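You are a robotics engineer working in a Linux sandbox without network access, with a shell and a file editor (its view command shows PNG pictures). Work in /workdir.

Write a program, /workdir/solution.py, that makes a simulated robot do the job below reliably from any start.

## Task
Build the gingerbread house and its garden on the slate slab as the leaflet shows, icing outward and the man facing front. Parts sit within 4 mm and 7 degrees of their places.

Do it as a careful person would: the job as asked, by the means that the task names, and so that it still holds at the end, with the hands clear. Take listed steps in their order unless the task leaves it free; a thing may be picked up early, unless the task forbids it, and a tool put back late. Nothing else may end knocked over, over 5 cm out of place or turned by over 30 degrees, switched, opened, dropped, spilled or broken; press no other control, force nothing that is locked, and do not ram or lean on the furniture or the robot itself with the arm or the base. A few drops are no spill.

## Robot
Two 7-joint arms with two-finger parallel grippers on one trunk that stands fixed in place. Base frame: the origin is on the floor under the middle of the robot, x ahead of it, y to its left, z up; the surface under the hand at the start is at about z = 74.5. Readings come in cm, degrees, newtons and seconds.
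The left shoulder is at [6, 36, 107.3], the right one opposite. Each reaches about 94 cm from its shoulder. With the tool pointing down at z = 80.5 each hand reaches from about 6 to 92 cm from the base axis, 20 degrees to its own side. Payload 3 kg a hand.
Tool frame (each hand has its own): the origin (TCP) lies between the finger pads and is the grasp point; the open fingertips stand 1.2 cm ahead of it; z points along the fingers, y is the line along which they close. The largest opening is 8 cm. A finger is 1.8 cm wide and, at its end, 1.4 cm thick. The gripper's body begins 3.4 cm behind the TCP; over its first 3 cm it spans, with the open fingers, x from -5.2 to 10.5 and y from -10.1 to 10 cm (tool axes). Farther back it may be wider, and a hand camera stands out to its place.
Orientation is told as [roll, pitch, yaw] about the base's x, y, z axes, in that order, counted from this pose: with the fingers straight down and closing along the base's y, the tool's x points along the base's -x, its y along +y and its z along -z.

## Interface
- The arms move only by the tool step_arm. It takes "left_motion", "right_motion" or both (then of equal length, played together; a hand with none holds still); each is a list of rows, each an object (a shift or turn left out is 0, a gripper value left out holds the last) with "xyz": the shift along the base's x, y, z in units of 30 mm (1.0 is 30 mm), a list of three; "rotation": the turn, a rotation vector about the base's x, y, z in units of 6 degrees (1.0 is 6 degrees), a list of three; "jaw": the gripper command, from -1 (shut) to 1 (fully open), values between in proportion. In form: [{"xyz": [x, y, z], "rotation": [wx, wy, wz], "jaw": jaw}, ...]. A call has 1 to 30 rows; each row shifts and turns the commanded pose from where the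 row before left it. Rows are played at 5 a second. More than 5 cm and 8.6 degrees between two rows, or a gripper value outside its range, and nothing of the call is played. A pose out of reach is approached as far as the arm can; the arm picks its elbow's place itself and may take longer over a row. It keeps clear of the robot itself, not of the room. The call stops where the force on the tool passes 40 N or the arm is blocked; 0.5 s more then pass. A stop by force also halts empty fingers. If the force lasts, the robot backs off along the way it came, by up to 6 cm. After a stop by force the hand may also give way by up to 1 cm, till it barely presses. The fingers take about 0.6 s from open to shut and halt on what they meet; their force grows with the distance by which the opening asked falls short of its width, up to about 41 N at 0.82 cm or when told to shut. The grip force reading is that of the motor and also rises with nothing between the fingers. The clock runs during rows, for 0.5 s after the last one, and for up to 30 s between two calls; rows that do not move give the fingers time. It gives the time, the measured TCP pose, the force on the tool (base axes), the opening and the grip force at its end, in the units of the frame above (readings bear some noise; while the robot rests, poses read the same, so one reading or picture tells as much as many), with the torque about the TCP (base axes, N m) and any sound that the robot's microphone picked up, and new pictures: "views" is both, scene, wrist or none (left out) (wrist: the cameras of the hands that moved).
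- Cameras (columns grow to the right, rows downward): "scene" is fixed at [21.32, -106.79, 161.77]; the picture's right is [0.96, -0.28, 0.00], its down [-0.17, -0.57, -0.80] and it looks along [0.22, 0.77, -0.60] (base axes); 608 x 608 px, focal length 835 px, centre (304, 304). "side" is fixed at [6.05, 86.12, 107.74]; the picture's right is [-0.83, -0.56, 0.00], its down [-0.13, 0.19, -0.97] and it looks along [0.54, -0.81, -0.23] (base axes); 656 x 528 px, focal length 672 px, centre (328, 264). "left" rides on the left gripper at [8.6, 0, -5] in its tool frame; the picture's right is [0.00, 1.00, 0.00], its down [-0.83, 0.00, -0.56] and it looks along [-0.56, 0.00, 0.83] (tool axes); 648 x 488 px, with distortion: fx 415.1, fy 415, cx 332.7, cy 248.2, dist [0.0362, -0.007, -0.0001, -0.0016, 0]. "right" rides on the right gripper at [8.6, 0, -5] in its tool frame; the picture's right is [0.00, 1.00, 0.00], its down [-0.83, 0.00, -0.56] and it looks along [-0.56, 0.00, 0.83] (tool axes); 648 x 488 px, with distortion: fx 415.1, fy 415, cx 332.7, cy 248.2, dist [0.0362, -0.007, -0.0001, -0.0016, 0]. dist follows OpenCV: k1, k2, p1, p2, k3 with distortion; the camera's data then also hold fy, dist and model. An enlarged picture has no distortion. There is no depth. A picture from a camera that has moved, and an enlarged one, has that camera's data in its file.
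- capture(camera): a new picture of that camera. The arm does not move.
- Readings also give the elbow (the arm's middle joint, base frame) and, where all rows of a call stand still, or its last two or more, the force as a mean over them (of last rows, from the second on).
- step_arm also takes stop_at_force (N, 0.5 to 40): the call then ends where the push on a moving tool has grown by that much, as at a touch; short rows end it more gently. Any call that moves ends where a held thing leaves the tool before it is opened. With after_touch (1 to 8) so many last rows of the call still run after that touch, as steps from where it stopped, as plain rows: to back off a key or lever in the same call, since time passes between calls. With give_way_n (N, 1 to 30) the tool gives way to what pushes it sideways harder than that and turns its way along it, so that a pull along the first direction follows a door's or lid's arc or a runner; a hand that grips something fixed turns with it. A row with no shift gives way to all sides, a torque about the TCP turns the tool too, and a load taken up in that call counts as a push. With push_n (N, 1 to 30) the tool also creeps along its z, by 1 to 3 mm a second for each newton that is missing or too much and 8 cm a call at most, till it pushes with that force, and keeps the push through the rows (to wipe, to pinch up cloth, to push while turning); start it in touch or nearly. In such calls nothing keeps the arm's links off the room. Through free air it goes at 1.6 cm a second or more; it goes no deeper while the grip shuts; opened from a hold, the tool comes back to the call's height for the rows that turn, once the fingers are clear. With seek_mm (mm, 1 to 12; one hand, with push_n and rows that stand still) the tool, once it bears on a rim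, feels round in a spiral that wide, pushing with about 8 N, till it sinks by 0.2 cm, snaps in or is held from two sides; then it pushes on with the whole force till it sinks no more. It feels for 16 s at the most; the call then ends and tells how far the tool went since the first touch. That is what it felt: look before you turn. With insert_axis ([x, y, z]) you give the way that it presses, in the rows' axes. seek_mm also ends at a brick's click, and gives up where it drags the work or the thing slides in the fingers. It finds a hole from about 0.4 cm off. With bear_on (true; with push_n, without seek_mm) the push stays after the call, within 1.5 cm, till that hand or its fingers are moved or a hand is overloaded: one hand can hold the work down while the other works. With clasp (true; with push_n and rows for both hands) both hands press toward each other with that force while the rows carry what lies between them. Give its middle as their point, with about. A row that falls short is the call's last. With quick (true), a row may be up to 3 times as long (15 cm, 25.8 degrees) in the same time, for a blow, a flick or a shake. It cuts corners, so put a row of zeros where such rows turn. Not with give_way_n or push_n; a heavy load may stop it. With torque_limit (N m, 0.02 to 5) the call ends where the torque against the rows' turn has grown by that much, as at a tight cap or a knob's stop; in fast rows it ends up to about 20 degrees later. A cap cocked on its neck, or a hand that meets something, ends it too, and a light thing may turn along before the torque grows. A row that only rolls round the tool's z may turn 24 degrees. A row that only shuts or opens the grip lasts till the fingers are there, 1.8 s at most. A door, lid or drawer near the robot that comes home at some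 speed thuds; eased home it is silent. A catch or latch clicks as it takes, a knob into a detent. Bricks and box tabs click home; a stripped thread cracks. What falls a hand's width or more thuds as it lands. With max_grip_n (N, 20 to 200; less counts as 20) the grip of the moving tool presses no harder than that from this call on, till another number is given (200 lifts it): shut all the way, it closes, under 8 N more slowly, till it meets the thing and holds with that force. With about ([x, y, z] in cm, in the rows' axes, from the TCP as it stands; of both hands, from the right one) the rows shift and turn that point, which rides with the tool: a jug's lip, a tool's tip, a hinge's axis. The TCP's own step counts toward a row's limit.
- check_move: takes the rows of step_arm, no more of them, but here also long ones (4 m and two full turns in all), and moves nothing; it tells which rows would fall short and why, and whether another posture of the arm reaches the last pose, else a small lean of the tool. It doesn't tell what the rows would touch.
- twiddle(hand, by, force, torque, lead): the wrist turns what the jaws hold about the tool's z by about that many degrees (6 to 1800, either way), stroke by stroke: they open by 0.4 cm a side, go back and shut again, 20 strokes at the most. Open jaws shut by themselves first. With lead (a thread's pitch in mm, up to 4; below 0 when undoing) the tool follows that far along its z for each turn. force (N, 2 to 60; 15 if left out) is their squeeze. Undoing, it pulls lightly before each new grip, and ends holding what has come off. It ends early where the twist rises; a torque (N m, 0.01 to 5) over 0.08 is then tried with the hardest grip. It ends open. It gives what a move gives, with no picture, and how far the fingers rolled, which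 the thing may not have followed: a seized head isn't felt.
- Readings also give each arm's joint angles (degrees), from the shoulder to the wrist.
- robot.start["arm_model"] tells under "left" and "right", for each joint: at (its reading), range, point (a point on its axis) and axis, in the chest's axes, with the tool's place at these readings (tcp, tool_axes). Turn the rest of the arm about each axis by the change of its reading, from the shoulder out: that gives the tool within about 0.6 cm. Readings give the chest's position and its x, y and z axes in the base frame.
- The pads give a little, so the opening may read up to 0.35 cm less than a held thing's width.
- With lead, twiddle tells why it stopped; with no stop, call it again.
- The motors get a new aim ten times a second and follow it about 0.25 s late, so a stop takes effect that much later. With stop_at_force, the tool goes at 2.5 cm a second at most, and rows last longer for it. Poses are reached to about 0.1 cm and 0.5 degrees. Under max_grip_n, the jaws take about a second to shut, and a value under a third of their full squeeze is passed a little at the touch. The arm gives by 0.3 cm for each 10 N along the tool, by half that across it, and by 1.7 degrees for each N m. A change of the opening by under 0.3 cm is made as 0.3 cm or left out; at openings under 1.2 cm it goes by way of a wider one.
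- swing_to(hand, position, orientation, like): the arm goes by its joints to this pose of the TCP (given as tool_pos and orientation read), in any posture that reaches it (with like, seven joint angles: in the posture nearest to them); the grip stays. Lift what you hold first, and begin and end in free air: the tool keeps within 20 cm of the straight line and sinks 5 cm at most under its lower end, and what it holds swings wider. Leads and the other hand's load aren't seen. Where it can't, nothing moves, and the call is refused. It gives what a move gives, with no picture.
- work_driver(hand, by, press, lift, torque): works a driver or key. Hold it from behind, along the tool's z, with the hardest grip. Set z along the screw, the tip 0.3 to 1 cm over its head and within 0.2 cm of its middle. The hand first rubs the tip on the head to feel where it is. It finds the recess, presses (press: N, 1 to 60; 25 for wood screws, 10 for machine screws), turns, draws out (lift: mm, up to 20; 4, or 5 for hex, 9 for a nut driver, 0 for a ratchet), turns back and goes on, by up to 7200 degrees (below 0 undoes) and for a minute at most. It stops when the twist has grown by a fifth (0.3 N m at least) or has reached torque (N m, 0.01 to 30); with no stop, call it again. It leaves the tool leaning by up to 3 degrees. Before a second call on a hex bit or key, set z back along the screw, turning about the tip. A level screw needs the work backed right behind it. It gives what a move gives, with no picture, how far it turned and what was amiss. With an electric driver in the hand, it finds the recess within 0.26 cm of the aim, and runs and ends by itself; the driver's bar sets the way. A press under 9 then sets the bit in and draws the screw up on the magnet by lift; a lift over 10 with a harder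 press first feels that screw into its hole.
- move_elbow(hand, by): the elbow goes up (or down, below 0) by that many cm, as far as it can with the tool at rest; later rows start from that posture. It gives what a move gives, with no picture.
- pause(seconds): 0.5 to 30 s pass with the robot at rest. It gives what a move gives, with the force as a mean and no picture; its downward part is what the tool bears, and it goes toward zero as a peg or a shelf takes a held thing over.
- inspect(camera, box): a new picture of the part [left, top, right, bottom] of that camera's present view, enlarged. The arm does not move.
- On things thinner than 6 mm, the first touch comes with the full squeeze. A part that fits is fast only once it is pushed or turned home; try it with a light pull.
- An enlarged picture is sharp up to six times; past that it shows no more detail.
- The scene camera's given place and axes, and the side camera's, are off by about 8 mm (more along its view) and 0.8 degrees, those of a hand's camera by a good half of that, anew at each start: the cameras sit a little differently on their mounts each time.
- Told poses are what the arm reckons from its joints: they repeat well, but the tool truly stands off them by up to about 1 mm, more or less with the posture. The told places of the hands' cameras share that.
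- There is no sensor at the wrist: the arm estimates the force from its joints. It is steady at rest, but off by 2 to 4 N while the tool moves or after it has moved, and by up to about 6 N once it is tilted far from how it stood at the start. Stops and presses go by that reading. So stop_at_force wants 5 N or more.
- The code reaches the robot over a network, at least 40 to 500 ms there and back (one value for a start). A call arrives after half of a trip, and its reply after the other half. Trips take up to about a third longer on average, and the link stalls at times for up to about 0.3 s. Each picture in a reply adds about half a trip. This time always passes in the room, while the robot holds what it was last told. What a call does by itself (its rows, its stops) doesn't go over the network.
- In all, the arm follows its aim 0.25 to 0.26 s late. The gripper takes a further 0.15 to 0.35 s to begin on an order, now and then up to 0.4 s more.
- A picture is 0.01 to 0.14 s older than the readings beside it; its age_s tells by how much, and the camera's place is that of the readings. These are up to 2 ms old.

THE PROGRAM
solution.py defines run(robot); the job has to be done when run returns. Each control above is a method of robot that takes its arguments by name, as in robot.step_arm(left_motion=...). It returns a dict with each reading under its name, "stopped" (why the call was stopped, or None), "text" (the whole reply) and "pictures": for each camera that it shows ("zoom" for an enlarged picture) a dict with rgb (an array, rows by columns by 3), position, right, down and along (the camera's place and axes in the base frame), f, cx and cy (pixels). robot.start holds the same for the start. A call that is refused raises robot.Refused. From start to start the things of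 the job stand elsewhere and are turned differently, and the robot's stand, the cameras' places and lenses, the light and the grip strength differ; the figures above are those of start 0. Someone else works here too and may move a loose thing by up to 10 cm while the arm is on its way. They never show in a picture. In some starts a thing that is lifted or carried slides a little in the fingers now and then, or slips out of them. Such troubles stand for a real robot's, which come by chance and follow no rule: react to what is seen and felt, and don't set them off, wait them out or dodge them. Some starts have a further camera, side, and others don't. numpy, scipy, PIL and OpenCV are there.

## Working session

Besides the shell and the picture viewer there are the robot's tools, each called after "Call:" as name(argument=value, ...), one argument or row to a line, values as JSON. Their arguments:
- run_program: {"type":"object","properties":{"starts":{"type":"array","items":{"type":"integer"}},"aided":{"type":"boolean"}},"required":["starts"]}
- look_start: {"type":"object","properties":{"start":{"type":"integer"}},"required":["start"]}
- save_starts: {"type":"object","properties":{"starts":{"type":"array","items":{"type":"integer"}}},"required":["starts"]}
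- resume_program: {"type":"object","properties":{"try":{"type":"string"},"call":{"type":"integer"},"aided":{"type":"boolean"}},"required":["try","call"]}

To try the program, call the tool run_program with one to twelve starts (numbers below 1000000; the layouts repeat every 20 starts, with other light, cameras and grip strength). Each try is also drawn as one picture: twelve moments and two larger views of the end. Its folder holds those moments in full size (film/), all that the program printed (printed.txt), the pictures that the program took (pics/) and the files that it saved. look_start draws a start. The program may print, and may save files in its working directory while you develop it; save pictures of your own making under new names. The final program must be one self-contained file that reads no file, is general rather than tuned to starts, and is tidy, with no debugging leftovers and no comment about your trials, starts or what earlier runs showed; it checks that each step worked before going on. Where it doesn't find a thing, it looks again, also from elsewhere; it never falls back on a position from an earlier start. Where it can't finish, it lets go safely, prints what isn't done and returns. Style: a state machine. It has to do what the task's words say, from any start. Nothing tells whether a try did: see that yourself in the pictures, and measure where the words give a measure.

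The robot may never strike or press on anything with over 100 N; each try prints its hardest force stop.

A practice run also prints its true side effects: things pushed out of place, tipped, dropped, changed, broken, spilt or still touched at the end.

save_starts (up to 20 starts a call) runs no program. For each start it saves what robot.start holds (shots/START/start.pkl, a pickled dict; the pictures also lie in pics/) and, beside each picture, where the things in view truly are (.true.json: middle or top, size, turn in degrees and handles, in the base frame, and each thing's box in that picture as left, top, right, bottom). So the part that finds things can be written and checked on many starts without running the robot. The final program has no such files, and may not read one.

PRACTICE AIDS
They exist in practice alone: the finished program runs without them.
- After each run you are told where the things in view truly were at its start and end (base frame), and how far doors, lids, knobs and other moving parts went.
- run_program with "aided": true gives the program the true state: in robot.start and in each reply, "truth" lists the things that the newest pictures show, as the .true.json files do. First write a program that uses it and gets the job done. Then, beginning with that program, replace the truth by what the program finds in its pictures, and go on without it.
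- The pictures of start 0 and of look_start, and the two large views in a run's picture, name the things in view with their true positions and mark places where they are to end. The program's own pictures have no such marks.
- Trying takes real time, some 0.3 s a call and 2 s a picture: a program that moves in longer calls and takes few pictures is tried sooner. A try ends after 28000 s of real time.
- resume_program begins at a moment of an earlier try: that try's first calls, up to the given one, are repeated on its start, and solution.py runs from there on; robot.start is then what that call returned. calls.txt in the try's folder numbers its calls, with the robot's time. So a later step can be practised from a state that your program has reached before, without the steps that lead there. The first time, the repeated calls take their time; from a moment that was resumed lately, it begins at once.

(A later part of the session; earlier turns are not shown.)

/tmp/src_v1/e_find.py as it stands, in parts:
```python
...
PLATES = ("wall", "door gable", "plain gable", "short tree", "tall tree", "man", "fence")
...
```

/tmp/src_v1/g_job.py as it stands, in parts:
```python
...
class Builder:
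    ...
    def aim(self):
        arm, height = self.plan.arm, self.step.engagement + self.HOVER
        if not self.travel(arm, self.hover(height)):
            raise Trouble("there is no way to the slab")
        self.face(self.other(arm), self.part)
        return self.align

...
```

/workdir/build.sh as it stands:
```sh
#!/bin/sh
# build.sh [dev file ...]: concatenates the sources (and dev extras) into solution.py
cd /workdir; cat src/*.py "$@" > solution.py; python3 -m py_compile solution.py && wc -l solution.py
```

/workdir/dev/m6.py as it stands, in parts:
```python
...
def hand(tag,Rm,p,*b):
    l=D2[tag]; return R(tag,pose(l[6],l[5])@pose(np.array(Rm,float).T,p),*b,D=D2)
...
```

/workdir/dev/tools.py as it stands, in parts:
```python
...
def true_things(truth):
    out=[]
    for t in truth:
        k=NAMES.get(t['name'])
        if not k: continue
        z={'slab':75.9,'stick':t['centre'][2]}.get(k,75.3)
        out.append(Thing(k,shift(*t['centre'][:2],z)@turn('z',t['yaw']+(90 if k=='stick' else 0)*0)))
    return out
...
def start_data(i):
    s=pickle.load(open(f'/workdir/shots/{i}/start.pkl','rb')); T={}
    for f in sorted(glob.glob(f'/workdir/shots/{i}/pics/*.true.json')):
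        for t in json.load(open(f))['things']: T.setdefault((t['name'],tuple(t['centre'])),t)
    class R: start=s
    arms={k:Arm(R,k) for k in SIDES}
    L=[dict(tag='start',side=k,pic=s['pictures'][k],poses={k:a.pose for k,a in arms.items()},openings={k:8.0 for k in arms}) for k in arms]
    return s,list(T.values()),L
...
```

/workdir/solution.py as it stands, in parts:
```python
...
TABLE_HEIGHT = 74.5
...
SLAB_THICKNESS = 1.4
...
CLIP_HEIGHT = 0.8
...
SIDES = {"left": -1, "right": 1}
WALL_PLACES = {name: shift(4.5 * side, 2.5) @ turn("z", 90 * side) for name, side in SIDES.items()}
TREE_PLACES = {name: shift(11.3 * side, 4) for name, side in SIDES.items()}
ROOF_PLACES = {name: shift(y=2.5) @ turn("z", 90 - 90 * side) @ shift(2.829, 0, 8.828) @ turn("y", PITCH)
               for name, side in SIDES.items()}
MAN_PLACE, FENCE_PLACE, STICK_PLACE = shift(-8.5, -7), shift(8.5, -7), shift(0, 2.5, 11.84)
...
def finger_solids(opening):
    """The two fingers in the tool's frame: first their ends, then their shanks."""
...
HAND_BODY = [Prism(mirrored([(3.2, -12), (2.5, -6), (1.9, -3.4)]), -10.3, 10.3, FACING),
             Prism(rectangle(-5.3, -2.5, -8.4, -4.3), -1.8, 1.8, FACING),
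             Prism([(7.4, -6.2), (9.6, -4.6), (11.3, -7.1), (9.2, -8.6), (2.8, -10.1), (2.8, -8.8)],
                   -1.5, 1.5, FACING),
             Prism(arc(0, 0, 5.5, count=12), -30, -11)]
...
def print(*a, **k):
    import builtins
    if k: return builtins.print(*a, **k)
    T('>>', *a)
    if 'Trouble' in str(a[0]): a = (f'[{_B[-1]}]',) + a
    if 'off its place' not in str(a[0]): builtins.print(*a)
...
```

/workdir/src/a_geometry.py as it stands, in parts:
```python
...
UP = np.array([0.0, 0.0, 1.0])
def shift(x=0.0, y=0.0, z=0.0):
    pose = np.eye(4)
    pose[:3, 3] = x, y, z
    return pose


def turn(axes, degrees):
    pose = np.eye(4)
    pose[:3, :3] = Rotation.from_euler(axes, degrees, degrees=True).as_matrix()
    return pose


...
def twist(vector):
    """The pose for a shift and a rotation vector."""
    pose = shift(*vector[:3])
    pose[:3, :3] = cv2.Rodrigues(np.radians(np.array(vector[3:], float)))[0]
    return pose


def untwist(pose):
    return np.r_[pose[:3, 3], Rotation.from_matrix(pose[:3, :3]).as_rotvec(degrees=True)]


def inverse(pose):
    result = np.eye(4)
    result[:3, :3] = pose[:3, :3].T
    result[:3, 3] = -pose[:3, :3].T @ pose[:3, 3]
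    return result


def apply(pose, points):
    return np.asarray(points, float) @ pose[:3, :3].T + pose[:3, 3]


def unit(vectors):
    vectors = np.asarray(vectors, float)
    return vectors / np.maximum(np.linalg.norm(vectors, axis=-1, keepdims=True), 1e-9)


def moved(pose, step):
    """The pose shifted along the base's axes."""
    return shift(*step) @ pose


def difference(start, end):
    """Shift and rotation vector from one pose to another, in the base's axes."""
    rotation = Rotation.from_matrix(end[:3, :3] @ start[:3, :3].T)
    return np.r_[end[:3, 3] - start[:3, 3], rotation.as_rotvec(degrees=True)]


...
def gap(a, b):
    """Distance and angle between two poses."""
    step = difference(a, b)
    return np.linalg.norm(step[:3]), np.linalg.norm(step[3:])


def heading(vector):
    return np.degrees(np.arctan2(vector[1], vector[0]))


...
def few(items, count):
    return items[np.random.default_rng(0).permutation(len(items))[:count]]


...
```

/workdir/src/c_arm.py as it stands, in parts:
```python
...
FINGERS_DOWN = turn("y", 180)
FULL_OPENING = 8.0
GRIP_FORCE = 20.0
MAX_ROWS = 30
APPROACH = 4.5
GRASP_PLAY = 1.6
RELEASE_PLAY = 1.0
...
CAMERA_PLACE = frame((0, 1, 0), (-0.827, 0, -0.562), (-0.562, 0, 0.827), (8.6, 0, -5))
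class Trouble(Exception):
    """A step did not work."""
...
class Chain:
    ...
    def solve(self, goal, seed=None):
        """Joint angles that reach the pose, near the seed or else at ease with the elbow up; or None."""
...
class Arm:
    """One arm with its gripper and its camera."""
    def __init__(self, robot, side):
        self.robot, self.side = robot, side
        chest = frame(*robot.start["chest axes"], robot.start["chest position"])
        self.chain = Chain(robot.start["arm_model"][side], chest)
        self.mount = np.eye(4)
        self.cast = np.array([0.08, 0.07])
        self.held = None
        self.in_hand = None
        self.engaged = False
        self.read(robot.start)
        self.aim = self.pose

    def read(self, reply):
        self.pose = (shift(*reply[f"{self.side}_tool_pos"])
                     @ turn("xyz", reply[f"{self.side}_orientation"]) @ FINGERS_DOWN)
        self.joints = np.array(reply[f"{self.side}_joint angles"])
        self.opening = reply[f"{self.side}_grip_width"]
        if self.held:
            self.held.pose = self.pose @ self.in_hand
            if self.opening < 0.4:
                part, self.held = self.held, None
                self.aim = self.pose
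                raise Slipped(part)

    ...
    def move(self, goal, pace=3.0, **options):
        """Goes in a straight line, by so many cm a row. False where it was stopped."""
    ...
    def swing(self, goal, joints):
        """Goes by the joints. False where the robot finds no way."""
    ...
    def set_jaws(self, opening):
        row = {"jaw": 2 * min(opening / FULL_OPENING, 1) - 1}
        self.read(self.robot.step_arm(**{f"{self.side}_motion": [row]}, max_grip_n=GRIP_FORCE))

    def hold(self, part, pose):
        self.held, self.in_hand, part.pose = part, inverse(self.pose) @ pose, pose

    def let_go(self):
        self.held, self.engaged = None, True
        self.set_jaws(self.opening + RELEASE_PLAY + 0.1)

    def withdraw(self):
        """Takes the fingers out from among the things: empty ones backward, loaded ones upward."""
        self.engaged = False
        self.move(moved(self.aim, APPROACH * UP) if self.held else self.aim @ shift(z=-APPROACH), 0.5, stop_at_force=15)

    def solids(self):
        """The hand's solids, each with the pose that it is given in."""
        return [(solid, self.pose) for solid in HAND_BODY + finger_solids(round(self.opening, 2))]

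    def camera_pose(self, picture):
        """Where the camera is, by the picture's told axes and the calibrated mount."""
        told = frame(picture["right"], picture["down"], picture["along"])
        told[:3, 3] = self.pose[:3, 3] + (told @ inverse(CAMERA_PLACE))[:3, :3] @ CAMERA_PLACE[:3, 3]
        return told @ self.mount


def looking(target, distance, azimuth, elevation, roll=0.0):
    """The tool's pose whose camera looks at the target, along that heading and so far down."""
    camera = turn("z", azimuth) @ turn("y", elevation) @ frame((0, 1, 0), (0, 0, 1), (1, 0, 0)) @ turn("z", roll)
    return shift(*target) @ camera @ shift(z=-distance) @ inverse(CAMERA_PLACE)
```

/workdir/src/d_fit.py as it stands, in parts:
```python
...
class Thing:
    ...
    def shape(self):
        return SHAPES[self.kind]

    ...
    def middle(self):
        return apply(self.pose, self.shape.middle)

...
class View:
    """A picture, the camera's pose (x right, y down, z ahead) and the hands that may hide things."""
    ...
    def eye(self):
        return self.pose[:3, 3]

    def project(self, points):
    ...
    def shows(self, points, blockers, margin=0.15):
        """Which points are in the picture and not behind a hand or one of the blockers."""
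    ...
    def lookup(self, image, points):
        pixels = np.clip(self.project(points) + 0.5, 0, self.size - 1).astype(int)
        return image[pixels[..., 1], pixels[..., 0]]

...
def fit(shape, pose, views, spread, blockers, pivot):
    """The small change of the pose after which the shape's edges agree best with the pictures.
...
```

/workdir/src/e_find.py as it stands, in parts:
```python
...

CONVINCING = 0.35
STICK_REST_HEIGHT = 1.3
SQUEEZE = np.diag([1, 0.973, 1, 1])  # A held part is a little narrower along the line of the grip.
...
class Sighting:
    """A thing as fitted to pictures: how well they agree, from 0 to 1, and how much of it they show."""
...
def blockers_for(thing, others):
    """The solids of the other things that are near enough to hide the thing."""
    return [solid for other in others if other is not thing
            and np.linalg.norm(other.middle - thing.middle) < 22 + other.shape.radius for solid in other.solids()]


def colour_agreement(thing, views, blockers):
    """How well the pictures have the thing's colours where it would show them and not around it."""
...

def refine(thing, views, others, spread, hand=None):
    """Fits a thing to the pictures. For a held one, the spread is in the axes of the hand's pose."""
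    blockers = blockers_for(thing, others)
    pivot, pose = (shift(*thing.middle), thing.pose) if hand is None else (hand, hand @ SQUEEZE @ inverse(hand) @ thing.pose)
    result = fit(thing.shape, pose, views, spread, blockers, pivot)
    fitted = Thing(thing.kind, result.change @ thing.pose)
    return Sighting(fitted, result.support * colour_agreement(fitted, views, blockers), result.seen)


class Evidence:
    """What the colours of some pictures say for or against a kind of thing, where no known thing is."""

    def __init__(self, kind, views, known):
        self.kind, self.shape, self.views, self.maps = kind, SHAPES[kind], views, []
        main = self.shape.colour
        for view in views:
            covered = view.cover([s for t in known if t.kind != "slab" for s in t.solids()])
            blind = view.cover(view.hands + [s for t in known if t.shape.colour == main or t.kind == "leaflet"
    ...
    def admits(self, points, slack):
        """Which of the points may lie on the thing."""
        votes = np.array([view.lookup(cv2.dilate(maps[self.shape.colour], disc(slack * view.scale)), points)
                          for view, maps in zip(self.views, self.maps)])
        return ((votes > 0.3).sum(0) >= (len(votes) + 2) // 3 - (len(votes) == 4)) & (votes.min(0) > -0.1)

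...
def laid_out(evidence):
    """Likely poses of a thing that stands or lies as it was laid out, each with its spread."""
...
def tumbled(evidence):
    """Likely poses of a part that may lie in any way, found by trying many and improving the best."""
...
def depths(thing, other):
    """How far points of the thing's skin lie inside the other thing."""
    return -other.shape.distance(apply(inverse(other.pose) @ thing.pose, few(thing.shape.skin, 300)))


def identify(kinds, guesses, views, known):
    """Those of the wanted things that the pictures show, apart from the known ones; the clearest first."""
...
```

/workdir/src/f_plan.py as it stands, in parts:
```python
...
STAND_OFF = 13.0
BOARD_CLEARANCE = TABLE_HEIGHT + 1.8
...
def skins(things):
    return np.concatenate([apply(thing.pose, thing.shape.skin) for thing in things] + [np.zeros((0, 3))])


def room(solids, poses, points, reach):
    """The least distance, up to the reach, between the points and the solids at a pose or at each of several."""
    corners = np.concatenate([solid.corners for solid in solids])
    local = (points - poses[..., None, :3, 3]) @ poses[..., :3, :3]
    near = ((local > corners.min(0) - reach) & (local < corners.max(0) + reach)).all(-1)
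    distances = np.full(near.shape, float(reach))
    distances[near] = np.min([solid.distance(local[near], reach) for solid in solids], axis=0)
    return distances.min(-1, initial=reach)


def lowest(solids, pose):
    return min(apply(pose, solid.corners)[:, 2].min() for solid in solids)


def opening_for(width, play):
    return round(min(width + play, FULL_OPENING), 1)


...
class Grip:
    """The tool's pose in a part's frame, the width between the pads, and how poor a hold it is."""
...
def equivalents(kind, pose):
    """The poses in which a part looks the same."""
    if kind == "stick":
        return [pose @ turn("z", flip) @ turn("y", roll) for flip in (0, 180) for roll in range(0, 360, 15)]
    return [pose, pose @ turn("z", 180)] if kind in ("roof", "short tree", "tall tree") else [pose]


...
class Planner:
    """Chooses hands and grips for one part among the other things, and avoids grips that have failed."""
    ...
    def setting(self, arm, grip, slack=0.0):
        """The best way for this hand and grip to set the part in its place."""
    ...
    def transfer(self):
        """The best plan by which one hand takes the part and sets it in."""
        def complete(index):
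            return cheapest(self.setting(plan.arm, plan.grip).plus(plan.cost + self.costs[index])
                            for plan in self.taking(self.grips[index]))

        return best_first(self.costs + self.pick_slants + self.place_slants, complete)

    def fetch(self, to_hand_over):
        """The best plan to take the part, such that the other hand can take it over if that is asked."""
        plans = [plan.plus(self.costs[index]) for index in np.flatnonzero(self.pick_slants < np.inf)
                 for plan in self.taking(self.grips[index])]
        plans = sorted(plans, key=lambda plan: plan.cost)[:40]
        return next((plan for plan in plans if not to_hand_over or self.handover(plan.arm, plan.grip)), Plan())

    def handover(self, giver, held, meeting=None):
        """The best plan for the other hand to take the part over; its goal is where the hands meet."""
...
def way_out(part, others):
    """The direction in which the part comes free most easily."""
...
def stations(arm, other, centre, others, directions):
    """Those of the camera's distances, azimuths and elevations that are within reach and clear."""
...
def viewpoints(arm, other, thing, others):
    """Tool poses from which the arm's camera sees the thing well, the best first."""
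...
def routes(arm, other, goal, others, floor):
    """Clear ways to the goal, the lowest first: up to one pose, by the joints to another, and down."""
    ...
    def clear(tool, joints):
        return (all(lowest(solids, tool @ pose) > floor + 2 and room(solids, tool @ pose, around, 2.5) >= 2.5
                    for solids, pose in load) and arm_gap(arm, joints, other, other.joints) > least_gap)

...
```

```bash
cd /workdir && git --version 2>/dev/null; mv src/g_job.py /tmp/g_job_old.py; cat > src/g_shop.py <<'E'


# ---------------------------------------------------------------- the table and what is on it

NEAR, ALIGNED = 0.3, 4.5
TALLEST_PART = 13.0


@dataclass(eq=False)
class Step:
    """One part to be set in: its place in the slab's frame, and the height above it at which it first touches."""
    name: str
    kind: str
    place: np.ndarray
    engagement: float = CLIP_HEIGHT


def leaflet_steps():
    steps = [Step(f"{side} wall", "wall", WALL_PLACES[side]) for side in SIDES]
    steps += [Step("door gable", "door gable", shift(y=-2), 6.0),
              Step("plain gable", "plain gable", shift(y=7) @ turn("z", 180), 6.0)]
    steps += [Step(f"{side} roof", "roof", ROOF_PLACES[side]) for side in SIDES]
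    steps += [Step("candy stick", "stick", STICK_PLACE)]
    steps += [Step(f"{side} short tree", "short tree", TREE_PLACES[side]) for side in SIDES]
    steps += [Step(f"{side} tall tree", "tall tree", TREE_PLACES[side] @ turn("z", 90), 6.0) for side in SIDES]
    return steps + [Step("man", "man", MAN_PLACE), Step("fence", "fence", FENCE_PLACE)]


def is_at(part, place, distance=NEAR, angle=ALIGNED):
    """Whether the part is within so many cm and degrees of the place."""
    if part.kind == "stick":
        turned = np.degrees(np.arccos(min(1.0, abs(part.pose[:3, 1] @ place[:3, 1]))))
    else:
        turned = min(gap(part.pose, pose)[1] for pose in equivalents(part.kind, place))
    return turned < angle and np.linalg.norm(part.middle - apply(place, part.shape.middle)) < distance


def rests_on(upper, lower):
    return upper.middle[2] > lower.middle[2] and depths(upper.at(moved(upper.pose, -0.6 * UP)), lower).max() > 0.2


class Workshop:
    """What is known of the things on the table, and how the arms get about among them and look at them."""

    def __init__(self, robot):
        self.robot = robot
        self.arms = [Arm(robot, side) for side in SIDES]
        self.steps = leaflet_steps()
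        self.slab, self.fixtures, self.parts = None, [], []

    # ---- what is known

    def things(self, but=None):
        return [thing for thing in [self.slab] + self.fixtures + self.parts if thing and thing is not but]

    def missing(self):
        """The kinds of the parts whose whereabouts are unknown."""
        return list((Counter(step.kind for step in self.steps) - Counter(part.kind for part in self.parts)).elements())

    def target(self, step):
        return self.slab.pose @ step.place

    def placed(self, step):
        """The part that is in this step's place, or None."""
        return next((part for part in self.parts if part.kind == step.kind and is_at(part, self.target(step))), None)

    def loose(self):
        placed = [self.placed(step) for step in self.steps]
        return [part for part in self.parts if part not in placed]

    @property
    def holder(self):
        return next((arm for arm in self.arms if arm.held), None)

    def other(self, arm):
        return self.arms[arm is self.arms[0]]

    def free_arms(self, point):
        """The arms that hold nothing, the one nearest to the point first."""
        return sorted((arm for arm in self.arms if not arm.held),
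                      key=lambda arm: np.linalg.norm(point - arm.chain.shoulder))

    # ---- getting about

    def try_travel(self, arm, goal):
        if np.allclose(arm.aim, goal, atol=0.01):
            return True
        floor = TABLE_HEIGHT + TALLEST_PART if self.missing() else BOARD_CLEARANCE
        for start, end, joints in islice(routes(arm, self.other(arm), goal, self.things(but=arm.held), floor), 6):
            if not arm.move(start, 2.0):
                raise Trouble(f"the {arm.side} hand was stopped on its way up")
            if arm.swing(end, joints):
                if not arm.move(goal, 1.0, stop_at_force=12):
                    raise Trouble(f"the {arm.side} hand was stopped on its way down")
                return True
        return False

    def park(self, arm):
        return not arm.held and any(self.try_travel(arm, shift(x, y * arm.chain.outward, 110) @ FINGERS_DOWN)
                                    for x, y in ((36, 55), (42, 42), (48, 30)))

    def travel(self, arm, goal):
        """Goes to the pose by a clear way, with the other arm moved aside if need be. False where there is none."""
        return arm.chain.solve(goal) is not None and (
            self.try_travel(arm, goal) or any(self.park(aside) and self.try_travel(arm, goal)
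                                              for aside in (self.other(arm), arm)))

    def go(self, arm, goal):
        if not self.travel(arm, goal):
            raise Trouble(f"the {arm.side} arm finds no clear way")

    # ---- looking

    def photo(self, arm, box=None):
        if box is None:
            picture = self.robot.capture(camera=arm.side)["pictures"][arm.side]
        else:
            picture = self.robot.inspect(camera=arm.side, box=box)["pictures"]["zoom"]
        fingers = [(solid, arm.pose) for solid in finger_solids(round(arm.opening, 2))]
        return View(picture, arm.camera_pose(picture), fingers + self.other(arm).solids(), arm.cast)

    def anchor(self, views):
        """Corrects the common pose of these pictures by the slab in them, and gives the sighting of it."""
        sighting = refine(self.slab, views, self.things(), (0.12, 0.12, 0.12, 0.1, 0.1, 0.15))
        for view in views if sighting.confirmed else []:
            view.pose = self.slab.pose @ inverse(sighting.thing.pose) @ view.pose
        return sighting

    def close_up(self, arm, thing):
        """An enlarged picture of the thing, and the sighting of the slab that goes with it."""
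        whole = self.photo(arm)
        pixels = whole.project(apply(thing.pose, thing.shape.skin))
        extent = np.ptp(pixels, axis=0) + 5 * whole.focal / np.linalg.norm(thing.middle - whole.eye)
        size = whole.size * np.clip((extent / whole.size).max(), 0.25, 1.0)
        corner = np.clip((pixels.min(0) + pixels.max(0) - size) / 2, 0, whole.size - size)
        enlarged = self.photo(arm, [int(value) for value in (*corner, *(corner + size))])
        return enlarged, self.anchor([whole, enlarged])

    def both_views(self, arm, thing):
        """The pictures of a thing at this arm's fingers: its own, and a close one from the other hand."""
        own = self.photo(arm)
        beside, slab = self.close_up(self.other(arm), thing)
        if self.anchor([own]).refuted and slab.refuted:
            raise Trouble("the slab is not where it was")
        return [own, beside]

    def vantages(self, thing):
        """Brings a free hand's camera to one good view of the thing after another, and yields its arm."""
        sights = []
        for arm in self.free_arms(thing.middle):
            other = self.other(arm)
            if np.linalg.norm(other.pose[:2, 3] - thing.middle[:2]) < 25:
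                self.park(other)
            for tool in viewpoints(arm, other, thing, self.things(but=thing))[:30]:
                sight = unit((tool @ CAMERA_PLACE)[:3, 3] - thing.middle)
                if len(sights) < 3 and all(sight @ earlier < 0.85 for earlier in sights) and self.travel(arm, tool):
                    sights.append(sight)
                    yield arm

    def look_around(self, point):
        """Pictures of the table round a point, from up to four sides."""
        views, azimuths = [], [0, 110, -110, 55, -55, 180]
        centre = np.r_[point[:2], TABLE_HEIGHT + 4]
        for arm in self.free_arms(centre):
            if len(views) < 3:
                self.park(self.other(arm))
                for azimuth in list(azimuths):
                    directions = product((40, 33), azimuth + np.array([0, 20, -20]), (55, 67, 45))
                    tools = stations(arm, self.other(arm), centre, self.things(), directions)
                    if len(views) < 4 and any(self.travel(arm, tool) for tool, _ in islice(tools, 4)):
                        views.append(self.photo(arm))
                        azimuths.remove(azimuth)
        return views

    def follow_slab(self, views):
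        """Finds the slab anew after it has been moved, and with it all that stands on it."""
        riders = [part for part in self.parts if part not in self.loose()]
        for slab in identify(["slab"], laid_out, views, self.fixtures + self.loose()):
            change = level_slab(slab.pose) @ inverse(self.slab.pose)
            for thing in [self.slab] + riders:
                thing.pose = change @ thing.pose

    def find_missing(self, views):
        def in_place(evidence):
            return [(self.target(step), (0.3, 0.3, 0.3, 3, 3, 3))
                    for step in self.steps if step.kind == evidence.kind and not self.placed(step)]

        def anyhow(evidence):
            return in_place(evidence) + laid_out(evidence) + tumbled(evidence)

        self.parts[:0] = identify(self.missing(), anyhow, views, self.things())

    def take_stock(self, views):
        """Checks all things against the pictures, and finds again those that are gone from where they were."""
        slabs = [self.anchor([view]) for view in views]
        if sum(slab.refuted for slab in slabs) > sum(slab.confirmed for slab in slabs):
            self.follow_slab(views)
        self.find_missing(views)
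        count, held = len(self.parts), [arm.held for arm in self.arms]
        for part in sorted(self.parts, key=lambda part: -part.middle[2]):
            placed = filter(None, map(self.placed, self.steps))
            if part in held or any(rests_on(upper, part) for upper in placed):
                continue
            sighting = refine(part, views, self.things(), (0.3, 0.3, 0.2, 2, 2, 2))
            if sighting.refuted:
                self.parts.remove(part)
            elif sighting.confirmed and not is_at(sighting.thing, part.pose, 0.25, 3):
                part.pose = sighting.thing.pose
        if len(self.parts) < count:
            self.find_missing(views)
E
cat > src/h_job.py <<'E'


# ---------------------------------------------------------------- the job

class Builder(Workshop):
    """The state machine. Each state is a method that returns the next state."""

    HOVER = 1.8
    SLACK = 0.2
    STATES_PER_STEP = 90

    def __init__(self, robot):
        super().__init__(robot)
        self.step = self.part = self.plan = None
        self.in_the_way = False
        self.failed_grips = []

    def run(self):
        state, effort = self.find_slab, Counter()
        while state:
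            effort[self.step] += 1
            try:
                state = self.give_up() if effort[self.step] > self.STATES_PER_STEP else state()
            except Trouble as trouble:
                print(f"Trouble: {trouble}")
                if isinstance(trouble, Slipped):
                    self.parts.remove(trouble.part)
                state = self.recover

    # ---- helpers of the states

    def planner(self):
        return Planner(self.arms, self.part, self.target(self.step), self.step.engagement + self.HOVER,
                       self.things(but=self.part), self.failed_grips)

    def held_grip(self):
        return Grip(self.part.kind, inverse(self.holder.in_hand), self.holder.opening)

    def hover(self, height):
        """The tool's pose that has the part so high above its goal."""
        return moved(self.plan.goal, height * UP) @ inverse(self.holder.in_hand)

    def glance(self, arm):
        """Corrects the part's pose by the picture of the hand that is about to take it."""
        sighting = refine(self.part, [self.photo(arm)], self.things(), (0.25, 0.25, 0.12, 0.7, 0.7, 1.5))
        if sighting.refuted:
            raise Trouble(f"the {self.part.kind} is no longer where it was")
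        if sighting.confirmed:
            self.part.pose = sighting.thing.pose

    def measure_held(self):
        """Finds how the part sits in the fingers, and gives the sighting of it."""
        arm = self.holder
        sighting = refine_held(self.part, self.both_views(arm, self.part), self.things(), arm.pose)
        if sighting.confirmed:
            arm.hold(self.part, sighting.thing.pose)
        return sighting

    def watch_held(self):
        """Brings the free hand's camera to where it sees the held part; False where it does from nowhere."""
        return any(self.measure_held().confirmed for _ in self.vantages(self.part))

    # ---- states: getting to know the table

    def find_slab(self):
        for y, arm in product((0, 25, -25), self.arms):
            if self.travel(arm, looking((50, y, TABLE_HEIGHT), 48, -20 * arm.chain.outward, 68)):
                for slab in identify(["slab"], laid_out, [self.photo(arm)], []):
                    self.slab = slab.at(level_slab(slab.pose))
                    self.fixtures = [Thing("leaflet", self.slab.pose)]
                    return self.calibrate
        print("The slab is not to be seen.")
        return self.finish

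    def calibrate(self):
        views = []
        for arm in self.arms:
            for distance, azimuth, elevation in ((38, -100, 50), (21, -120, 75), (21, -30, 55), (21, 60, 80), (40, 30, 60)):
                if self.travel(arm, looking(self.slab.middle, distance, azimuth * arm.chain.outward, elevation)):
                    views.append((arm, self.photo(arm)))
            self.park(arm)
        calibrate_cameras(self.arms, self.slab, views)
        return self.survey

    def survey(self):
        views = []
        for arm, side in zip(self.arms, SIDES.values()):
            board, count = apply(self.slab.pose, (32 * side, 1, 2)), len(views)
            for azimuth, elevation in ((0, 48), (45, 58), (0, 58), (-30, 60), (0, 70)):
                if len(views) < count + 2 and self.travel(arm, looking(board, 42, azimuth * side, elevation)):
                    views.append(self.photo(arm))
        self.parts = sorted(identify(self.missing(), laid_out, views, self.things()), key=lambda part: part.middle[0])
        self.fixtures += [Thing(f"{part.kind} rails", part.pose) for part in self.parts if part.kind in PLATES]
        return self.scan if self.missing() else self.choose

    def scan(self):
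        """Looks all over the table for the parts that are missing."""
        for x, y in ((-32, 0), (32, 0), (0, 0), (-20, 18), (20, 18), (-50, 8), (50, 8)):
            if self.missing():
                self.take_stock(self.look_around(apply(self.slab.pose, (x, y, 0))))
        if self.step and not any(part.kind == self.step.kind for part in self.loose()) and not self.placed(self.step):
            print(f"The {self.step.name} is not to be seen.")
            return self.finish
        return self.choose

    def search(self):
        """Looks round the place where something has happened."""
        self.take_stock(self.look_around((self.part or self.slab).middle))
        return self.choose

    # ---- states: taking a part

    def choose(self):
        """Selects the next step and its part, or else a part that lies on that one or in its place."""
        if self.holder:
            return self.carry
        self.step = next((step for step in self.steps if not self.placed(step)), None)
        if not self.step:
            return self.review
        loose = self.loose()
        wanted = next((part for part in loose if part.kind == self.step.kind), None)
        if not wanted:
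            return self.scan
        place = wanted.at(self.target(self.step))
        hindering = [part for part in self.parts if part is not wanted
                     and (rests_on(part, wanted) or part in loose and depths(place, part).max() > 0.1)]
        self.in_the_way = bool(hindering)
        self.part = max(hindering, key=lambda part: part.middle[2], default=wanted)
        return self.locate

    def locate(self):
        """Measures the part closely and plans how to take it."""
        part, sightings = self.part, []
        lean = 1.5 if part.kind in PLATES and part.pose[2, 2] > 0.999 else 3.0
        for arm in self.vantages(part):
            view, _ = self.close_up(arm, part)
            sightings.append(refine(part, [view], self.things(), (0.35, 0.35, lean / 12, lean, lean, 3)))
            if sightings[-1].confirmed:
                part.pose = sightings[-1].thing.pose
                break
        if all(sighting.refuted for sighting in sightings):
            raise Trouble(f"the {part.kind} is not seen where it was")
        if self.placed(self.step):
            return self.choose
        planner = self.planner()
        self.plan = planner.fetch(False) if self.in_the_way else planner.transfer() or planner.fetch(True)
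        if not self.plan:
            self.parts.append(self.parts.pop(self.parts.index(part)))
            raise Trouble(f"no grip fits the {part.kind}")
        return self.reach

    def reach(self):
        arm, grip = self.plan.arm, self.plan.grip
        self.failed_grips.append(grip)
        arm.set_jaws(opening_for(grip.width, GRASP_PLAY))
        tool = self.part.pose @ grip.pose
        self.go(arm, tool @ shift(z=-(STAND_OFF if self.holder else APPROACH)))
        arm.retreat = arm.aim
        if not arm.move(tool @ shift(z=-APPROACH), stop_at_force=9):
            raise Trouble(f"the {arm.side} hand was stopped short of the {self.part.kind}")
        self.glance(arm)
        return self.grasp

    def grasp(self):
        arm, grip, part = self.plan.arm, self.plan.grip, self.part
        tool = part.pose @ grip.pose
        if arm.move(tool @ shift(z=0.5 - APPROACH)):
            arm.move(tool, 0.5, stop_at_force=9)
        if gap(arm.pose, tool)[0] > 0.35:
            raise Trouble(f"the fingers met something at the {part.kind}")
        self.glance(arm)
        if gap(part.pose @ grip.pose, tool)[0] > 0.5:
            raise Trouble(f"the {part.kind} has shifted")
        arm.set_jaws(0)
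        if not max(grip.width - 0.6, EMPTY) < arm.opening < grip.width + 0.4:
            arm.set_jaws(opening_for(grip.width, GRASP_PLAY))
            raise Trouble(f"the fingers did not close on the {part.kind}")
        return self.take_over if self.holder else self.lift

    def lift(self):
        arm, part = self.plan.arm, self.part
        arm.hold(part, arm.pose @ inverse(self.plan.grip.pose))
        if not arm.move(moved(arm.aim, 2.5 * way_out(part, self.things(but=part))), 0.5, stop_at_force=15):
            arm.let_go(APPROACH)
            raise Trouble(f"the {part.kind} does not come free")
        self.failed_grips.clear()
        return self.carry

    # ---- states: passing a part to the other hand

    def present(self):
        giver = self.holder
        plan = self.planner().handover(giver, self.held_grip())
        if not plan:
            return self.put_down
        self.go(giver, plan.goal @ inverse(giver.in_hand))
        if not self.watch_held():
            return self.put_down
        self.plan = self.planner().handover(giver, self.held_grip(), self.part.pose)
        return self.reach if self.plan else self.present

    def take_over(self):
        giver, taker = self.holder, self.plan.arm
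        giver.let_go(STAND_OFF)
        taker.hold(self.part, taker.pose @ inverse(self.plan.grip.pose))
        if not giver.withdraw():
            raise Trouble(f"the {giver.side} hand does not come free")
        self.park(giver)
        self.failed_grips.clear()
        return self.carry

    # ---- states: setting a part in

    def carry(self):
        if self.in_the_way:
            return self.put_down
        self.plan = self.planner().setting(self.holder, self.held_grip(), self.SLACK)
        if not self.plan:
            return self.present
        self.go(self.holder, self.hover(self.step.engagement + self.HOVER))
        return self.align if self.watch_held() else self.put_down

    def align(self):
        """Brings the part right above its place, by how it has been seen to sit in the fingers."""
        arm, height = self.holder, self.step.engagement + self.HOVER
        distance, angle = gap(arm.pose, self.hover(height))
        settled = distance < 0.35 and angle < 2.5
        if not settled:
            self.plan = self.planner().setting(arm, self.held_grip(), self.SLACK)
            if not self.plan or gap(arm.pose, self.hover(height))[1] > 20:
                return self.carry
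        if not arm.move(self.hover(height), 0.5, stop_at_force=10):
            raise Trouble(f"the {self.part.kind} met something above its place")
        if settled:
            return self.insert
        return self.align if self.measure_held().confirmed else self.carry

    def insert(self):
        arm, drop = self.holder, self.plan.drop
        arm.retreat = arm.aim
        for _ in range(2):
            now = self.part.pose[2, 3] - self.plan.goal[2, 3]
            stages = [(now + 0.1, 0.25), (self.step.engagement - 0.6, 0.25), (drop + 0.5, 0.4), (drop, 0.12)]
            for height, pace in stages:
                if drop <= height <= now + 0.1:
                    now = height - 0.1
                    if not arm.move(self.hover(height), pace, stop_at_force=7):
                        break
            if not self.measure_held().refuted and is_at(self.part, moved(self.plan.goal, drop * UP), 0.25, 3.5):
                return self.release
        raise Trouble(f"the {self.part.kind} does not go in")

    def release(self):
        arm = self.holder
        arm.let_go(APPROACH)
        self.part.pose = self.plan.goal
        if not arm.withdraw():
            raise Trouble(f"the {arm.side} hand does not come free")
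        return self.check

    def check(self):
        sighting = refine(self.part, self.both_views(self.plan.arm, self.part), self.things(),
                          (0.25, 0.25, 0.25, 2.5, 2.5, 2.5))
        if sighting.confirmed:
            self.part.pose = sighting.thing.pose
        if not (sighting.confirmed and self.placed(self.step)):
            raise Trouble(f"the {self.step.name} is not seen in its place")
        print(f"The {self.step.name} is in its place.")
        return self.choose

    def review(self):
        """Looks at the finished work from all sides."""
        self.part = None
        self.take_stock(self.look_around(self.slab.middle))
        return self.finish if all(map(self.placed, self.steps)) else self.choose

    # ---- states: after trouble, and at the end

    def recover(self):
        reply = self.robot.pause(seconds=1)
        for arm in self.arms:
            arm.read(reply)
        for arm in self.arms:
            arm.withdraw()
        return self.search if self.parts else self.find_slab

    def put_down(self):
        """Lays the held part on a free spot of the table, or where it is if none can be reached."""
        arm = self.holder
        for tool in islice(free_spots(arm, self.slab, self.things(but=arm.held)), 6):
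            if self.travel(arm, tool):
                break
        arm.set_down()
        return self.search

    def give_up(self):
        with suppress(Trouble):
            for arm in self.arms:
                arm.withdraw()
            if self.holder:
                self.put_down()
        return self.finish()

    def finish(self):
        for arm in self.arms:
            with suppress(Trouble):
                if arm.held:
                    arm.set_down()
            with suppress(Trouble):
                self.park(arm)
        left = [step.name for step in self.steps if not (self.slab and self.placed(step))]
        print(f"Not done: {', '.join(left)}." if left else "The house and its garden are built.")


def run(robot):
    Builder(robot).run()
E
python3 - <<'E'
p='/workdir/src/c_arm.py'; s=open(p).read()
old=s[s.index('    def hold(self, part, pose):'):s.index('    def solids(self):')]
new='''    def hold(self, part, pose):
        if not self.held:
            self.retreat = None
        self.held, self.in_hand, part.pose = part, inverse(self.pose) @ pose, pose

    def let_go(self, way_back):
        self.held, self.retreat = None, self.aim @ shift(z=-way_back)
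        self.set_jaws(self.opening + RELEASE_PLAY + 0.1)

    def withdraw(self):
        """Takes the hand back out from among the things, if it is there."""
        retreat, self.retreat = self.retreat, None
        return retreat is None or self.move(retreat, 0.5, stop_at_force=15)

    def set_down(self):
        """Lowers the held part till it touches something, and lets go of it."""
        height = lowest(self.held.shape.solids, self.held.pose) - TABLE_HEIGHT
        self.move(moved(self.aim, -(height + 1) * UP), 0.3, stop_at_force=6)
        self.let_go(APPROACH)
        self.withdraw()

'''
s=s.replace(old,new)
s=s.replace("        self.engaged = False\n        self.read","        self.retreat = None\n        self.read")
s=s.replace("if self.opening < 0.4:","if self.opening < EMPTY:").replace("FULL_OPENING = 8.0\n","FULL_OPENING = 8.0\nEMPTY = 0.4\n")
open(p,'w').write(s)

p='/workdir/src/f_plan.py'; s=open(p).read()
a=s.index('def room(solids'); b=s.index('def opening_for')
geo=s[a:b]; s=s[:a]+s[b:]
s+='''

def free_spots(arm, slab, others):
    """Tool poses that have the held part just above the table, beside the slab and clear of all things."""
    around, part = skins(others), arm.held
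    load = [(HAND_BODY + finger_solids(FULL_OPENING), np.eye(4)), (part.shape.solids, arm.in_hand)]
    spots = [(x, 16) for x in (0, -12, 12, -24, 24, -36, 36)] + [(x, 0) for x in (-26, 26, -34, 34)]
    for (x, y), yaw in product(spots, (0, 45, -45, 90, -90)):
        tool = shift(*apply(slab.pose, (x, y, 0))) @ turn("z", yaw) @ shift(*-part.middle) @ arm.pose
        tool = moved(tool, UP * (TABLE_HEIGHT - min(lowest(solids, tool @ pose) for solids, pose in load)))
        if (all(room(solids, tool @ pose, around, 1.5) >= 1.5 for solids, pose in load)
                and arm.chain.solve(tool) is not None):
            yield moved(tool, 3 * UP)
'''
open(p,'w').write(s)
p='/workdir/src/a_geometry.py'; s=open(p).read()
s=s.rstrip('\n')+'\n\n\n'+geo.rstrip('\n')+'\n'
open(p,'w').write(s)

p='/workdir/src/d_fit.py'; s=open(p).read()
s=s.replace('''    def solids(self):
        return [(solid, self.pose) for solid in self.shape.solids]
''','''    def solids(self):
        return [(solid, self.pose) for solid in self.shape.solids]

    def at(self, pose):
        return Thing(self.kind, pose)
''')
open(p,'w').write(s)

p='/workdir/src/e_find.py'; s=open(p).read()
old=s[s.index('def refine(thing'):s.index('class Evidence:')]
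new='''def refine(thing, views, things, spread):
    """Fits a thing to the pictures. The spread tells how far off it may be, along and about the base's axes."""
    blockers = blockers_for(thing, things)
    result = fit(thing.shape, thing.pose, views, spread, blockers, shift(*thing.middle))
    return sighting_of(thing.at(result.change @ thing.pose), result, views, blockers)


def sighting_of(thing, result, views, blockers):
    return Sighting(thing, result.support * colour_agreement(thing, views, blockers), result.seen)


def refine_held(part, views, things, hand):
    """Fits a part that may have slid or turned in the fingers, trying the smaller slides first."""
    blockers, sightings = blockers_for(part, things), []
    wide = (0.9, 0.2, 0.9, 4, 10, 4)
    starts = [(0, 0, (0.4, 0.12, 0.4, 1, 4, 1)), (0, 0, wide)]
    starts += [(slide, angle, wide) for slide in (0.3, 1.5) for angle in (0, 20, -20, 40, -40, 65, -65)]
    for slide, angle, spread in starts:
        in_hand = shift(z=slide) @ turn("y", angle) @ inverse(hand) @ part.pose
        result = fit(part.shape, hand @ SQUEEZE @ in_hand, views, spread, blockers, hand)
        sightings.append(sighting_of(part.at(result.change @ hand @ in_hand), result, views, blockers))
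        best = max(sightings, key=lambda sighting: sighting.merit)
        if best.merit > (CLEAR if len(sightings) < 2 else CONVINCING):
            break
    return best


def level_slab(pose):
    """The slab's pose as it lies on the table."""
    return shift(*pose[:2, 3], TABLE_HEIGHT + SLAB_THICKNESS) @ turn("z", heading(pose[:3, 0]))


def calibrate_cameras(arms, slab, views):
    """Finds the slab's exact place, and each camera's mount and colour cast, from (arm, view) pairs of the slab."""
    top = slab.shape.spots["grey"]
    top = apply(slab.pose, top[top[:, 1, 2] > 0.9, 0])
    for arm in arms:
        tints = [view.lookup(view.tint, top[view.shows(top, [])]) for owner, view in views if owner is arm]
        if len(tints) < 3:
            raise Trouble(f"the {arm.side} camera has too few views of the slab")
        arm.cast = np.median(np.concatenate(tints), axis=0)
    records = [(arms.index(arm), view, view.pose @ inverse(arm.mount)) for arm, view in views]
    for arm, view in views:
        view.cast = arm.cast

    def misses(values, seen):
        pose, mounts = shift(*values[:2], slab.pose[2, 3]) @ turn("z", values[2]), values[3:].reshape(2, 6)
        return np.concatenate([mounts.ravel() / 0.6] + [
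            difference(pose, told @ twist(mounts[index]) @ relative) / (0.06, 0.06, 0.06, 0.25, 0.25, 0.1)
            for index, told, relative in seen])

    values = np.r_[slab.pose[:2, 3], heading(slab.pose[:3, 0]), np.zeros(12)]
    for spread in ((0.7, 0.7, 0.6, 0.8, 0.8, 1.2), (0.4, 0.4, 0.4, 0.8, 0.8, 0.8)):
        sightings = [refine(slab, [view], [], spread) for _, view, _ in records]
        seen = [(index, told, inverse(view.pose) @ sighting.thing.pose)
                for (index, view, told), sighting in zip(records, sightings) if sighting.confirmed]
        solution = least_squares(misses, values, args=(seen,), loss="soft_l1")
        values = solution.x
        slab.pose = shift(*values[:2], slab.pose[2, 3]) @ turn("z", values[2])
        for index, view, told in records:
            arms[index].mount = twist(values[3:].reshape(2, 6)[index])
            view.pose = told @ arms[index].mount
    if len(seen) < len(records) - 2 or np.abs(solution.fun).max() > 10:
        raise Trouble("the pictures of the slab don't agree")


'''
s=s.replace(old,new).replace("CONVINCING = 0.35\n","CONVINCING, CLEAR = 0.35, 0.5\n")
s=s.replace('''        return ((votes > 0.3).sum(0) >= (len(votes) + 2) // 3 - (len(votes) == 4)) & (votes.min(0) > -0.1)''','''        return (votes.max(0) > 0.3) & (votes.min(0) > -0.1)''')
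s=s.replace("few(thing.shape.skin, 300)","thing.shape.skin")
open(p,'w').write(s)
E
./build.sh; python3 -m pyflakes solution.py 2>&1 | head; cat > dev/plans.py <<'E'
from tools import *
for i in map(int,sys.argv[1:]):
    s,T,L=start_data(i)
    class R: start=s
    B=Builder(R); things=true_things(T); B.slab=[t for t in things if t.kind=='slab'][0]; B.parts=sorted([t for t in things if t.kind!='slab'],key=lambda t:t.middle[0])
    B.fixtures=[Thing('leaflet',B.slab.pose)]+[Thing(f"{p.kind} rails",p.pose) for p in B.parts if p.kind in PLATES]
    print('layout',i)
    for st in B.steps:
        B.step=st; parts=[t for t in B.loose() if t.kind==st.kind]
        if not parts: print('  ',st.name,'not in truth'); B.parts.append(Thing(st.kind,B.target(st))); continue
        B.part=part=parts[0]; t=time.time()
        P=B.planner().transfer()
        if P:
            tl=lambda T:round(np.degrees(np.arccos(-T[2,2])))
            print('  ',st.name,P.arm.side,P.grip.pose[:3,3].round(1),'w',P.grip.width,'tilt',tl(part.pose@P.grip.pose),tl(P.goal@P.grip.pose),P.drop,round(P.cost,1),f'{time.time()-t:.0f}s')
        else: print('  ',st.name,'NO PLAN',f'{time.time()-t:.0f}s')
        part.pose=B.target(st)
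E
export PYTHONPATH=dev:$PYTHONPATH; timeout 550 python3 dev/plans.py 0 7
```

```text
1983 solution.py
python3.13: No module named pyflakes
layout 0
   left wall left [0.  0.  4.4] w 0.7 tilt 0 0 0.05 1.5 5s
   right wall left [-5.7  0.   5. ] w 0.7 tilt 15 15 0.05 3.6 3s
   door gable left [0.  0.  9.2] w 0.7 tilt 0 0 0.05 1.1 3s
   plain gable left [0.  0.  9.2] w 0.7 tilt 0 0 0.05 1.2 3s
   left roof right [-0.2  0.   2.3] w 1.7 tilt 15 25 0.05 1.5 1s
   right roof right [ 0.2 -0.   2.3] w 1.7 tilt 15 25 0.05 1.6 1s
   candy stick right [-0.  -0.   0.8] w 1.0 tilt 0 0 0.05 2.5 0s
   left short tree left [-0.9  0.   3.8] w 0.7 tilt 15 15 0.05 2.8 9s
   right short tree left [0.9 0.  5.6] w 0.7 tilt 15 15 0.05 3.2 7s
   left tall tree left [-0.  -0.   4.9] w 3.6 tilt 0 0 0.05 3.2 10s
   right tall tree left [0.  0.2 5.2] w 3.6 tilt 15 15 0.05 3.8 14s
   man right [0.  0.  5.6] w 0.7 tilt 0 0 0.05 1.6 2s
   fence right [-0.  -0.2  2.3] w 6.4 tilt 30 30 0.05 4.7 16s
layout 7
   left wall right [0.  0.  4.4] w 0.7 tilt 0 0 0.05 1.3 2s
   right wall left [5.7 0.  5. ] w 0.7 tilt 15 15 0.05 3.7 3s
   door gable left [0.  0.  9.2] w 0.7 tilt 0 0 0.05 1.0 2s
   plain gable left [-0.1  0.   9.2] w 0.7 tilt 15 15 0.05 1.3 2s
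   left roof left [-0.2  0.   2.3] w 1.7 tilt 15 25 0.05 2.0 1s
   right roof right [0.4 0.  2.2] w 1.7 tilt 30 10 0.05 1.6 1s
   candy stick right [-0.  -0.   0.8] w 1.0 tilt 0 0 0.05 2.3 0s
   left short tree right [0.7 0.  5. ] w 0.7 tilt 15 15 0.05 3.3 10s
   right short tree left [0.9 0.  5. ] w 0.7 tilt 30 30 0.05 3.6 13s
   left tall tree left [-0.  -0.   4.9] w 3.6 tilt 0 0 0.05 3.1 12s
   right tall tree left [0.  0.2 5.2] w 3.6 tilt 15 15 0.05 3.6 15s
   man right [0.  0.  5.6] w 0.7 tilt 0 0 0.05 1.5 2s
   fence right [0.  0.  3.2] w 0.7 tilt 0 0 0.35 6.9 15s
```

```bash
cd /workdir && cat > dev/trace.py <<'E'


# ======== dev only
import pickle, time, sys, traceback, builtins
np.set_printoptions(precision=2, suppress=True, linewidth=200)
_T = open('trace.txt', 'w'); _LOG = dict(views=[], fits=[]); _B = []; _t0 = time.time()
def T(*a): builtins.print(*a, file=_T, flush=True)
def print(*a):
    T('>>', *a)
    if 'Trouble' in str(a[0]): a = (f'[{_B[-1]}]',) + a
    if 'is in its place' not in str(a[0]): builtins.print(*a)
_photo = Workshop.photo
def photo(self, arm, box=None):
    v = _photo(self, arm, box); v.index = len(_LOG['views'])
    _LOG['views'].append(dict(side=arm.side, box=box, pose=v.pose, focal=v.focal, centre=v.centre, dist=v.distortion, cast=v.cast,
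        poses={a.side: a.pose for a in self.arms}, openings={a.side: a.opening for a in self.arms}, joints={a.side: a.joints for a in self.arms}, state=_B[-1] if _B else '',
        mounts={a.side: a.mount for a in self.arms}, call=self.robot.n))
    return v
Workshop.photo = photo
def _note(thing, S, views, others, extra, **k):
    T(f'   fit#{len(_LOG["fits"])} {thing.kind} v{[v.index for v in views]} agree {S.agreement:.2f} seen {S.seen:.0f}', *extra)
    _LOG['fits'].append(dict(kind=thing.kind, pose=thing.pose, result=S.thing.pose, merit=S.merit, views=[(v.index, v.pose) for v in views], others=[(t.kind, t.pose) for t in others if t is not thing], **k))
_refine = refine
def refine(thing, views, others, spread):
    S = _refine(thing, views, others, spread)
    if sys._getframe(1).f_code.co_name != 'identify':
        _note(thing, S, views, others, [np.r_[S.thing.middle - thing.middle, difference(thing.pose, S.thing.pose)[3:]]], spread=spread)
    return S
_held = refine_held
def refine_held(part, views, others, hand):
    S = _held(part, views, others, hand)
    _note(part, S, views, others, ['tool', untwist(inverse(hand) @ S.thing.pose @ inverse(part.pose) @ hand)], hand=hand)
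    return S
_identify = identify
def identify(kinds, guesses, views, known):
    t = time.time(); F = _identify(kinds, guesses, views, known)
    if kinds:
        T(f'   identify#{len(_LOG["fits"])} v{[v.index for v in views]} {len(F)}/{len(kinds)} {time.time()-t:.0f}s', '; '.join(f'{x.kind} {x.middle.round(1)} up {x.pose[2, :3].round(2)}' for x in F) if len(kinds) < 9 else '')
        _LOG['fits'].append(dict(kinds=list(kinds), views=[(v.index, v.pose) for v in views], others=[(t.kind, t.pose) for t in known], found=[(t.kind, t.pose) for t in F]))
    return F
def _tl(P): return round(np.degrees(np.arccos(np.clip(-P[2, 2], -1, 1))))
def _wrapplan(name):
    f = getattr(Planner, name)
    def g(self, *a):
        t = time.time(); P = f(self, *a)
        if sys._getframe(1).f_code.co_name in ('locate', 'present', 'carry', 'align'):
            if P: T('  ', name, P.arm.side, P.grip.pose[:3, 3], 'w', P.grip.width, 'tilt', _tl(self.part.pose @ P.grip.pose), P.goal is not None and _tl(P.goal @ P.grip.pose), 'drop', P.drop, 'cost', round(float(P.cost), 1), f'{time.time()-t:.0f}s')
            else: T('  ', name, 'NO PLAN', f'{time.time()-t:.0f}s')
            _LOG.setdefault('plans', []).append(dict(name=name, part=(self.part.kind, self.part.pose), goal=self.goals[0], rise=self.rise, others=[(t.kind, t.pose) for t in self.others], ok=bool(P), grip=P.grip and (P.grip.pose, P.grip.width), view=len(_LOG['views'])))
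        return P
    setattr(Planner, name, g)
for _n in ('transfer', 'fetch', 'handover', 'setting'): _wrapplan(_n)
_finish = Arm.finish
def finish(self, reply, aim):
    _LOG['clock'] = reply['clock']
    extra = [l for l in reply['text'].split('\n') if 'heard' in l.lower()]
    if reply['stopped'] or extra: T('   STOP', self.side, (reply['stopped'] or '')[:90], extra, reply[self.side + '_ft_force'], 'left to go', aim[:3, 3] - reply[self.side + '_tool_pos'], 'w', reply[self.side + '_grip_width'])
    try: return _finish(self, reply, aim)
    finally:
        d = gap(self.pose, aim)
        if not reply['stopped'] and (d[0] > .25 or d[1] > 1.2): T('   SHORT', self.side, np.round(d, 2), self.joints, reply['text'][:150].replace('\n', ' ') if 'short' in reply['text'] else '')
        if np.abs(reply[self.side + '_ft_force']).max() > 6.5 and not reply['stopped']: T('   force', self.side, reply[self.side + '_ft_force'])
Arm.finish = finish
_jaws = Arm.set_jaws
def set_jaws(self, opening):
    _jaws(self, opening)
    if opening == 0: T('   closed', self.opening)
Arm.set_jaws = set_jaws
class _Robot:
    def __init__(s, r): s.r = r; s.n = 0; s.start = r.start; s.Refused = r.Refused
    def __getattr__(s, k):
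        def call(**a):
            s.n += 1
            try:
                r = getattr(s.r, k)(**a)
                if r.get('truth') and r.get('pictures'): _LOG.setdefault('truth', {})[len(_LOG['views'])] = r['truth']
                return r
            except s.r.Refused as e:
                T('   REFUSED', k, str(e)[:200]); raise
        return call
def _wrap(name):
    f = getattr(Builder, name)
    def g(self):
        _B.append(name); T(f'{name} [{self.step.name if self.step else ""}] call {self.robot.n} t {_LOG.get("clock")} real {time.time()-_t0:.0f}')
        _LOG.setdefault('states', []).append(dict(name=name, call=self.robot.n, slab=self.slab and self.slab.pose, parts=[(t.kind, t.pose) for t in self.parts], fixtures=[(t.kind, t.pose) for t in self.fixtures],
            arms=[dict(mount=a.mount, cast=a.cast, aim=a.aim) for a in self.arms]))
        if name == 'choose': pickle.dump(_LOG, open('log.pkl', 'wb'))
        return f(self)
    g.__name__ = name; setattr(Builder, name, g)
_names = list(Builder.__dict__)
for _n in _names[_names.index('find_slab'):]:
    if not _n.startswith('_'): _wrap(_n)
def _prepare(b): pass
def run(robot):
    b = Builder(_Robot(robot))
    try: _prepare(b); b.run()
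    except Exception: T(traceback.format_exc()); raise
    finally:
        T('mounts', [untwist(a.mount) for a in b.arms], 'casts', [a.cast for a in b.arms], 'slab', b.slab and untwist(b.slab.pose))
        pickle.dump(_LOG, open('log.pkl', 'wb'))
E
./build.sh dev/trace.py
```

```text
2083 solution.py
```

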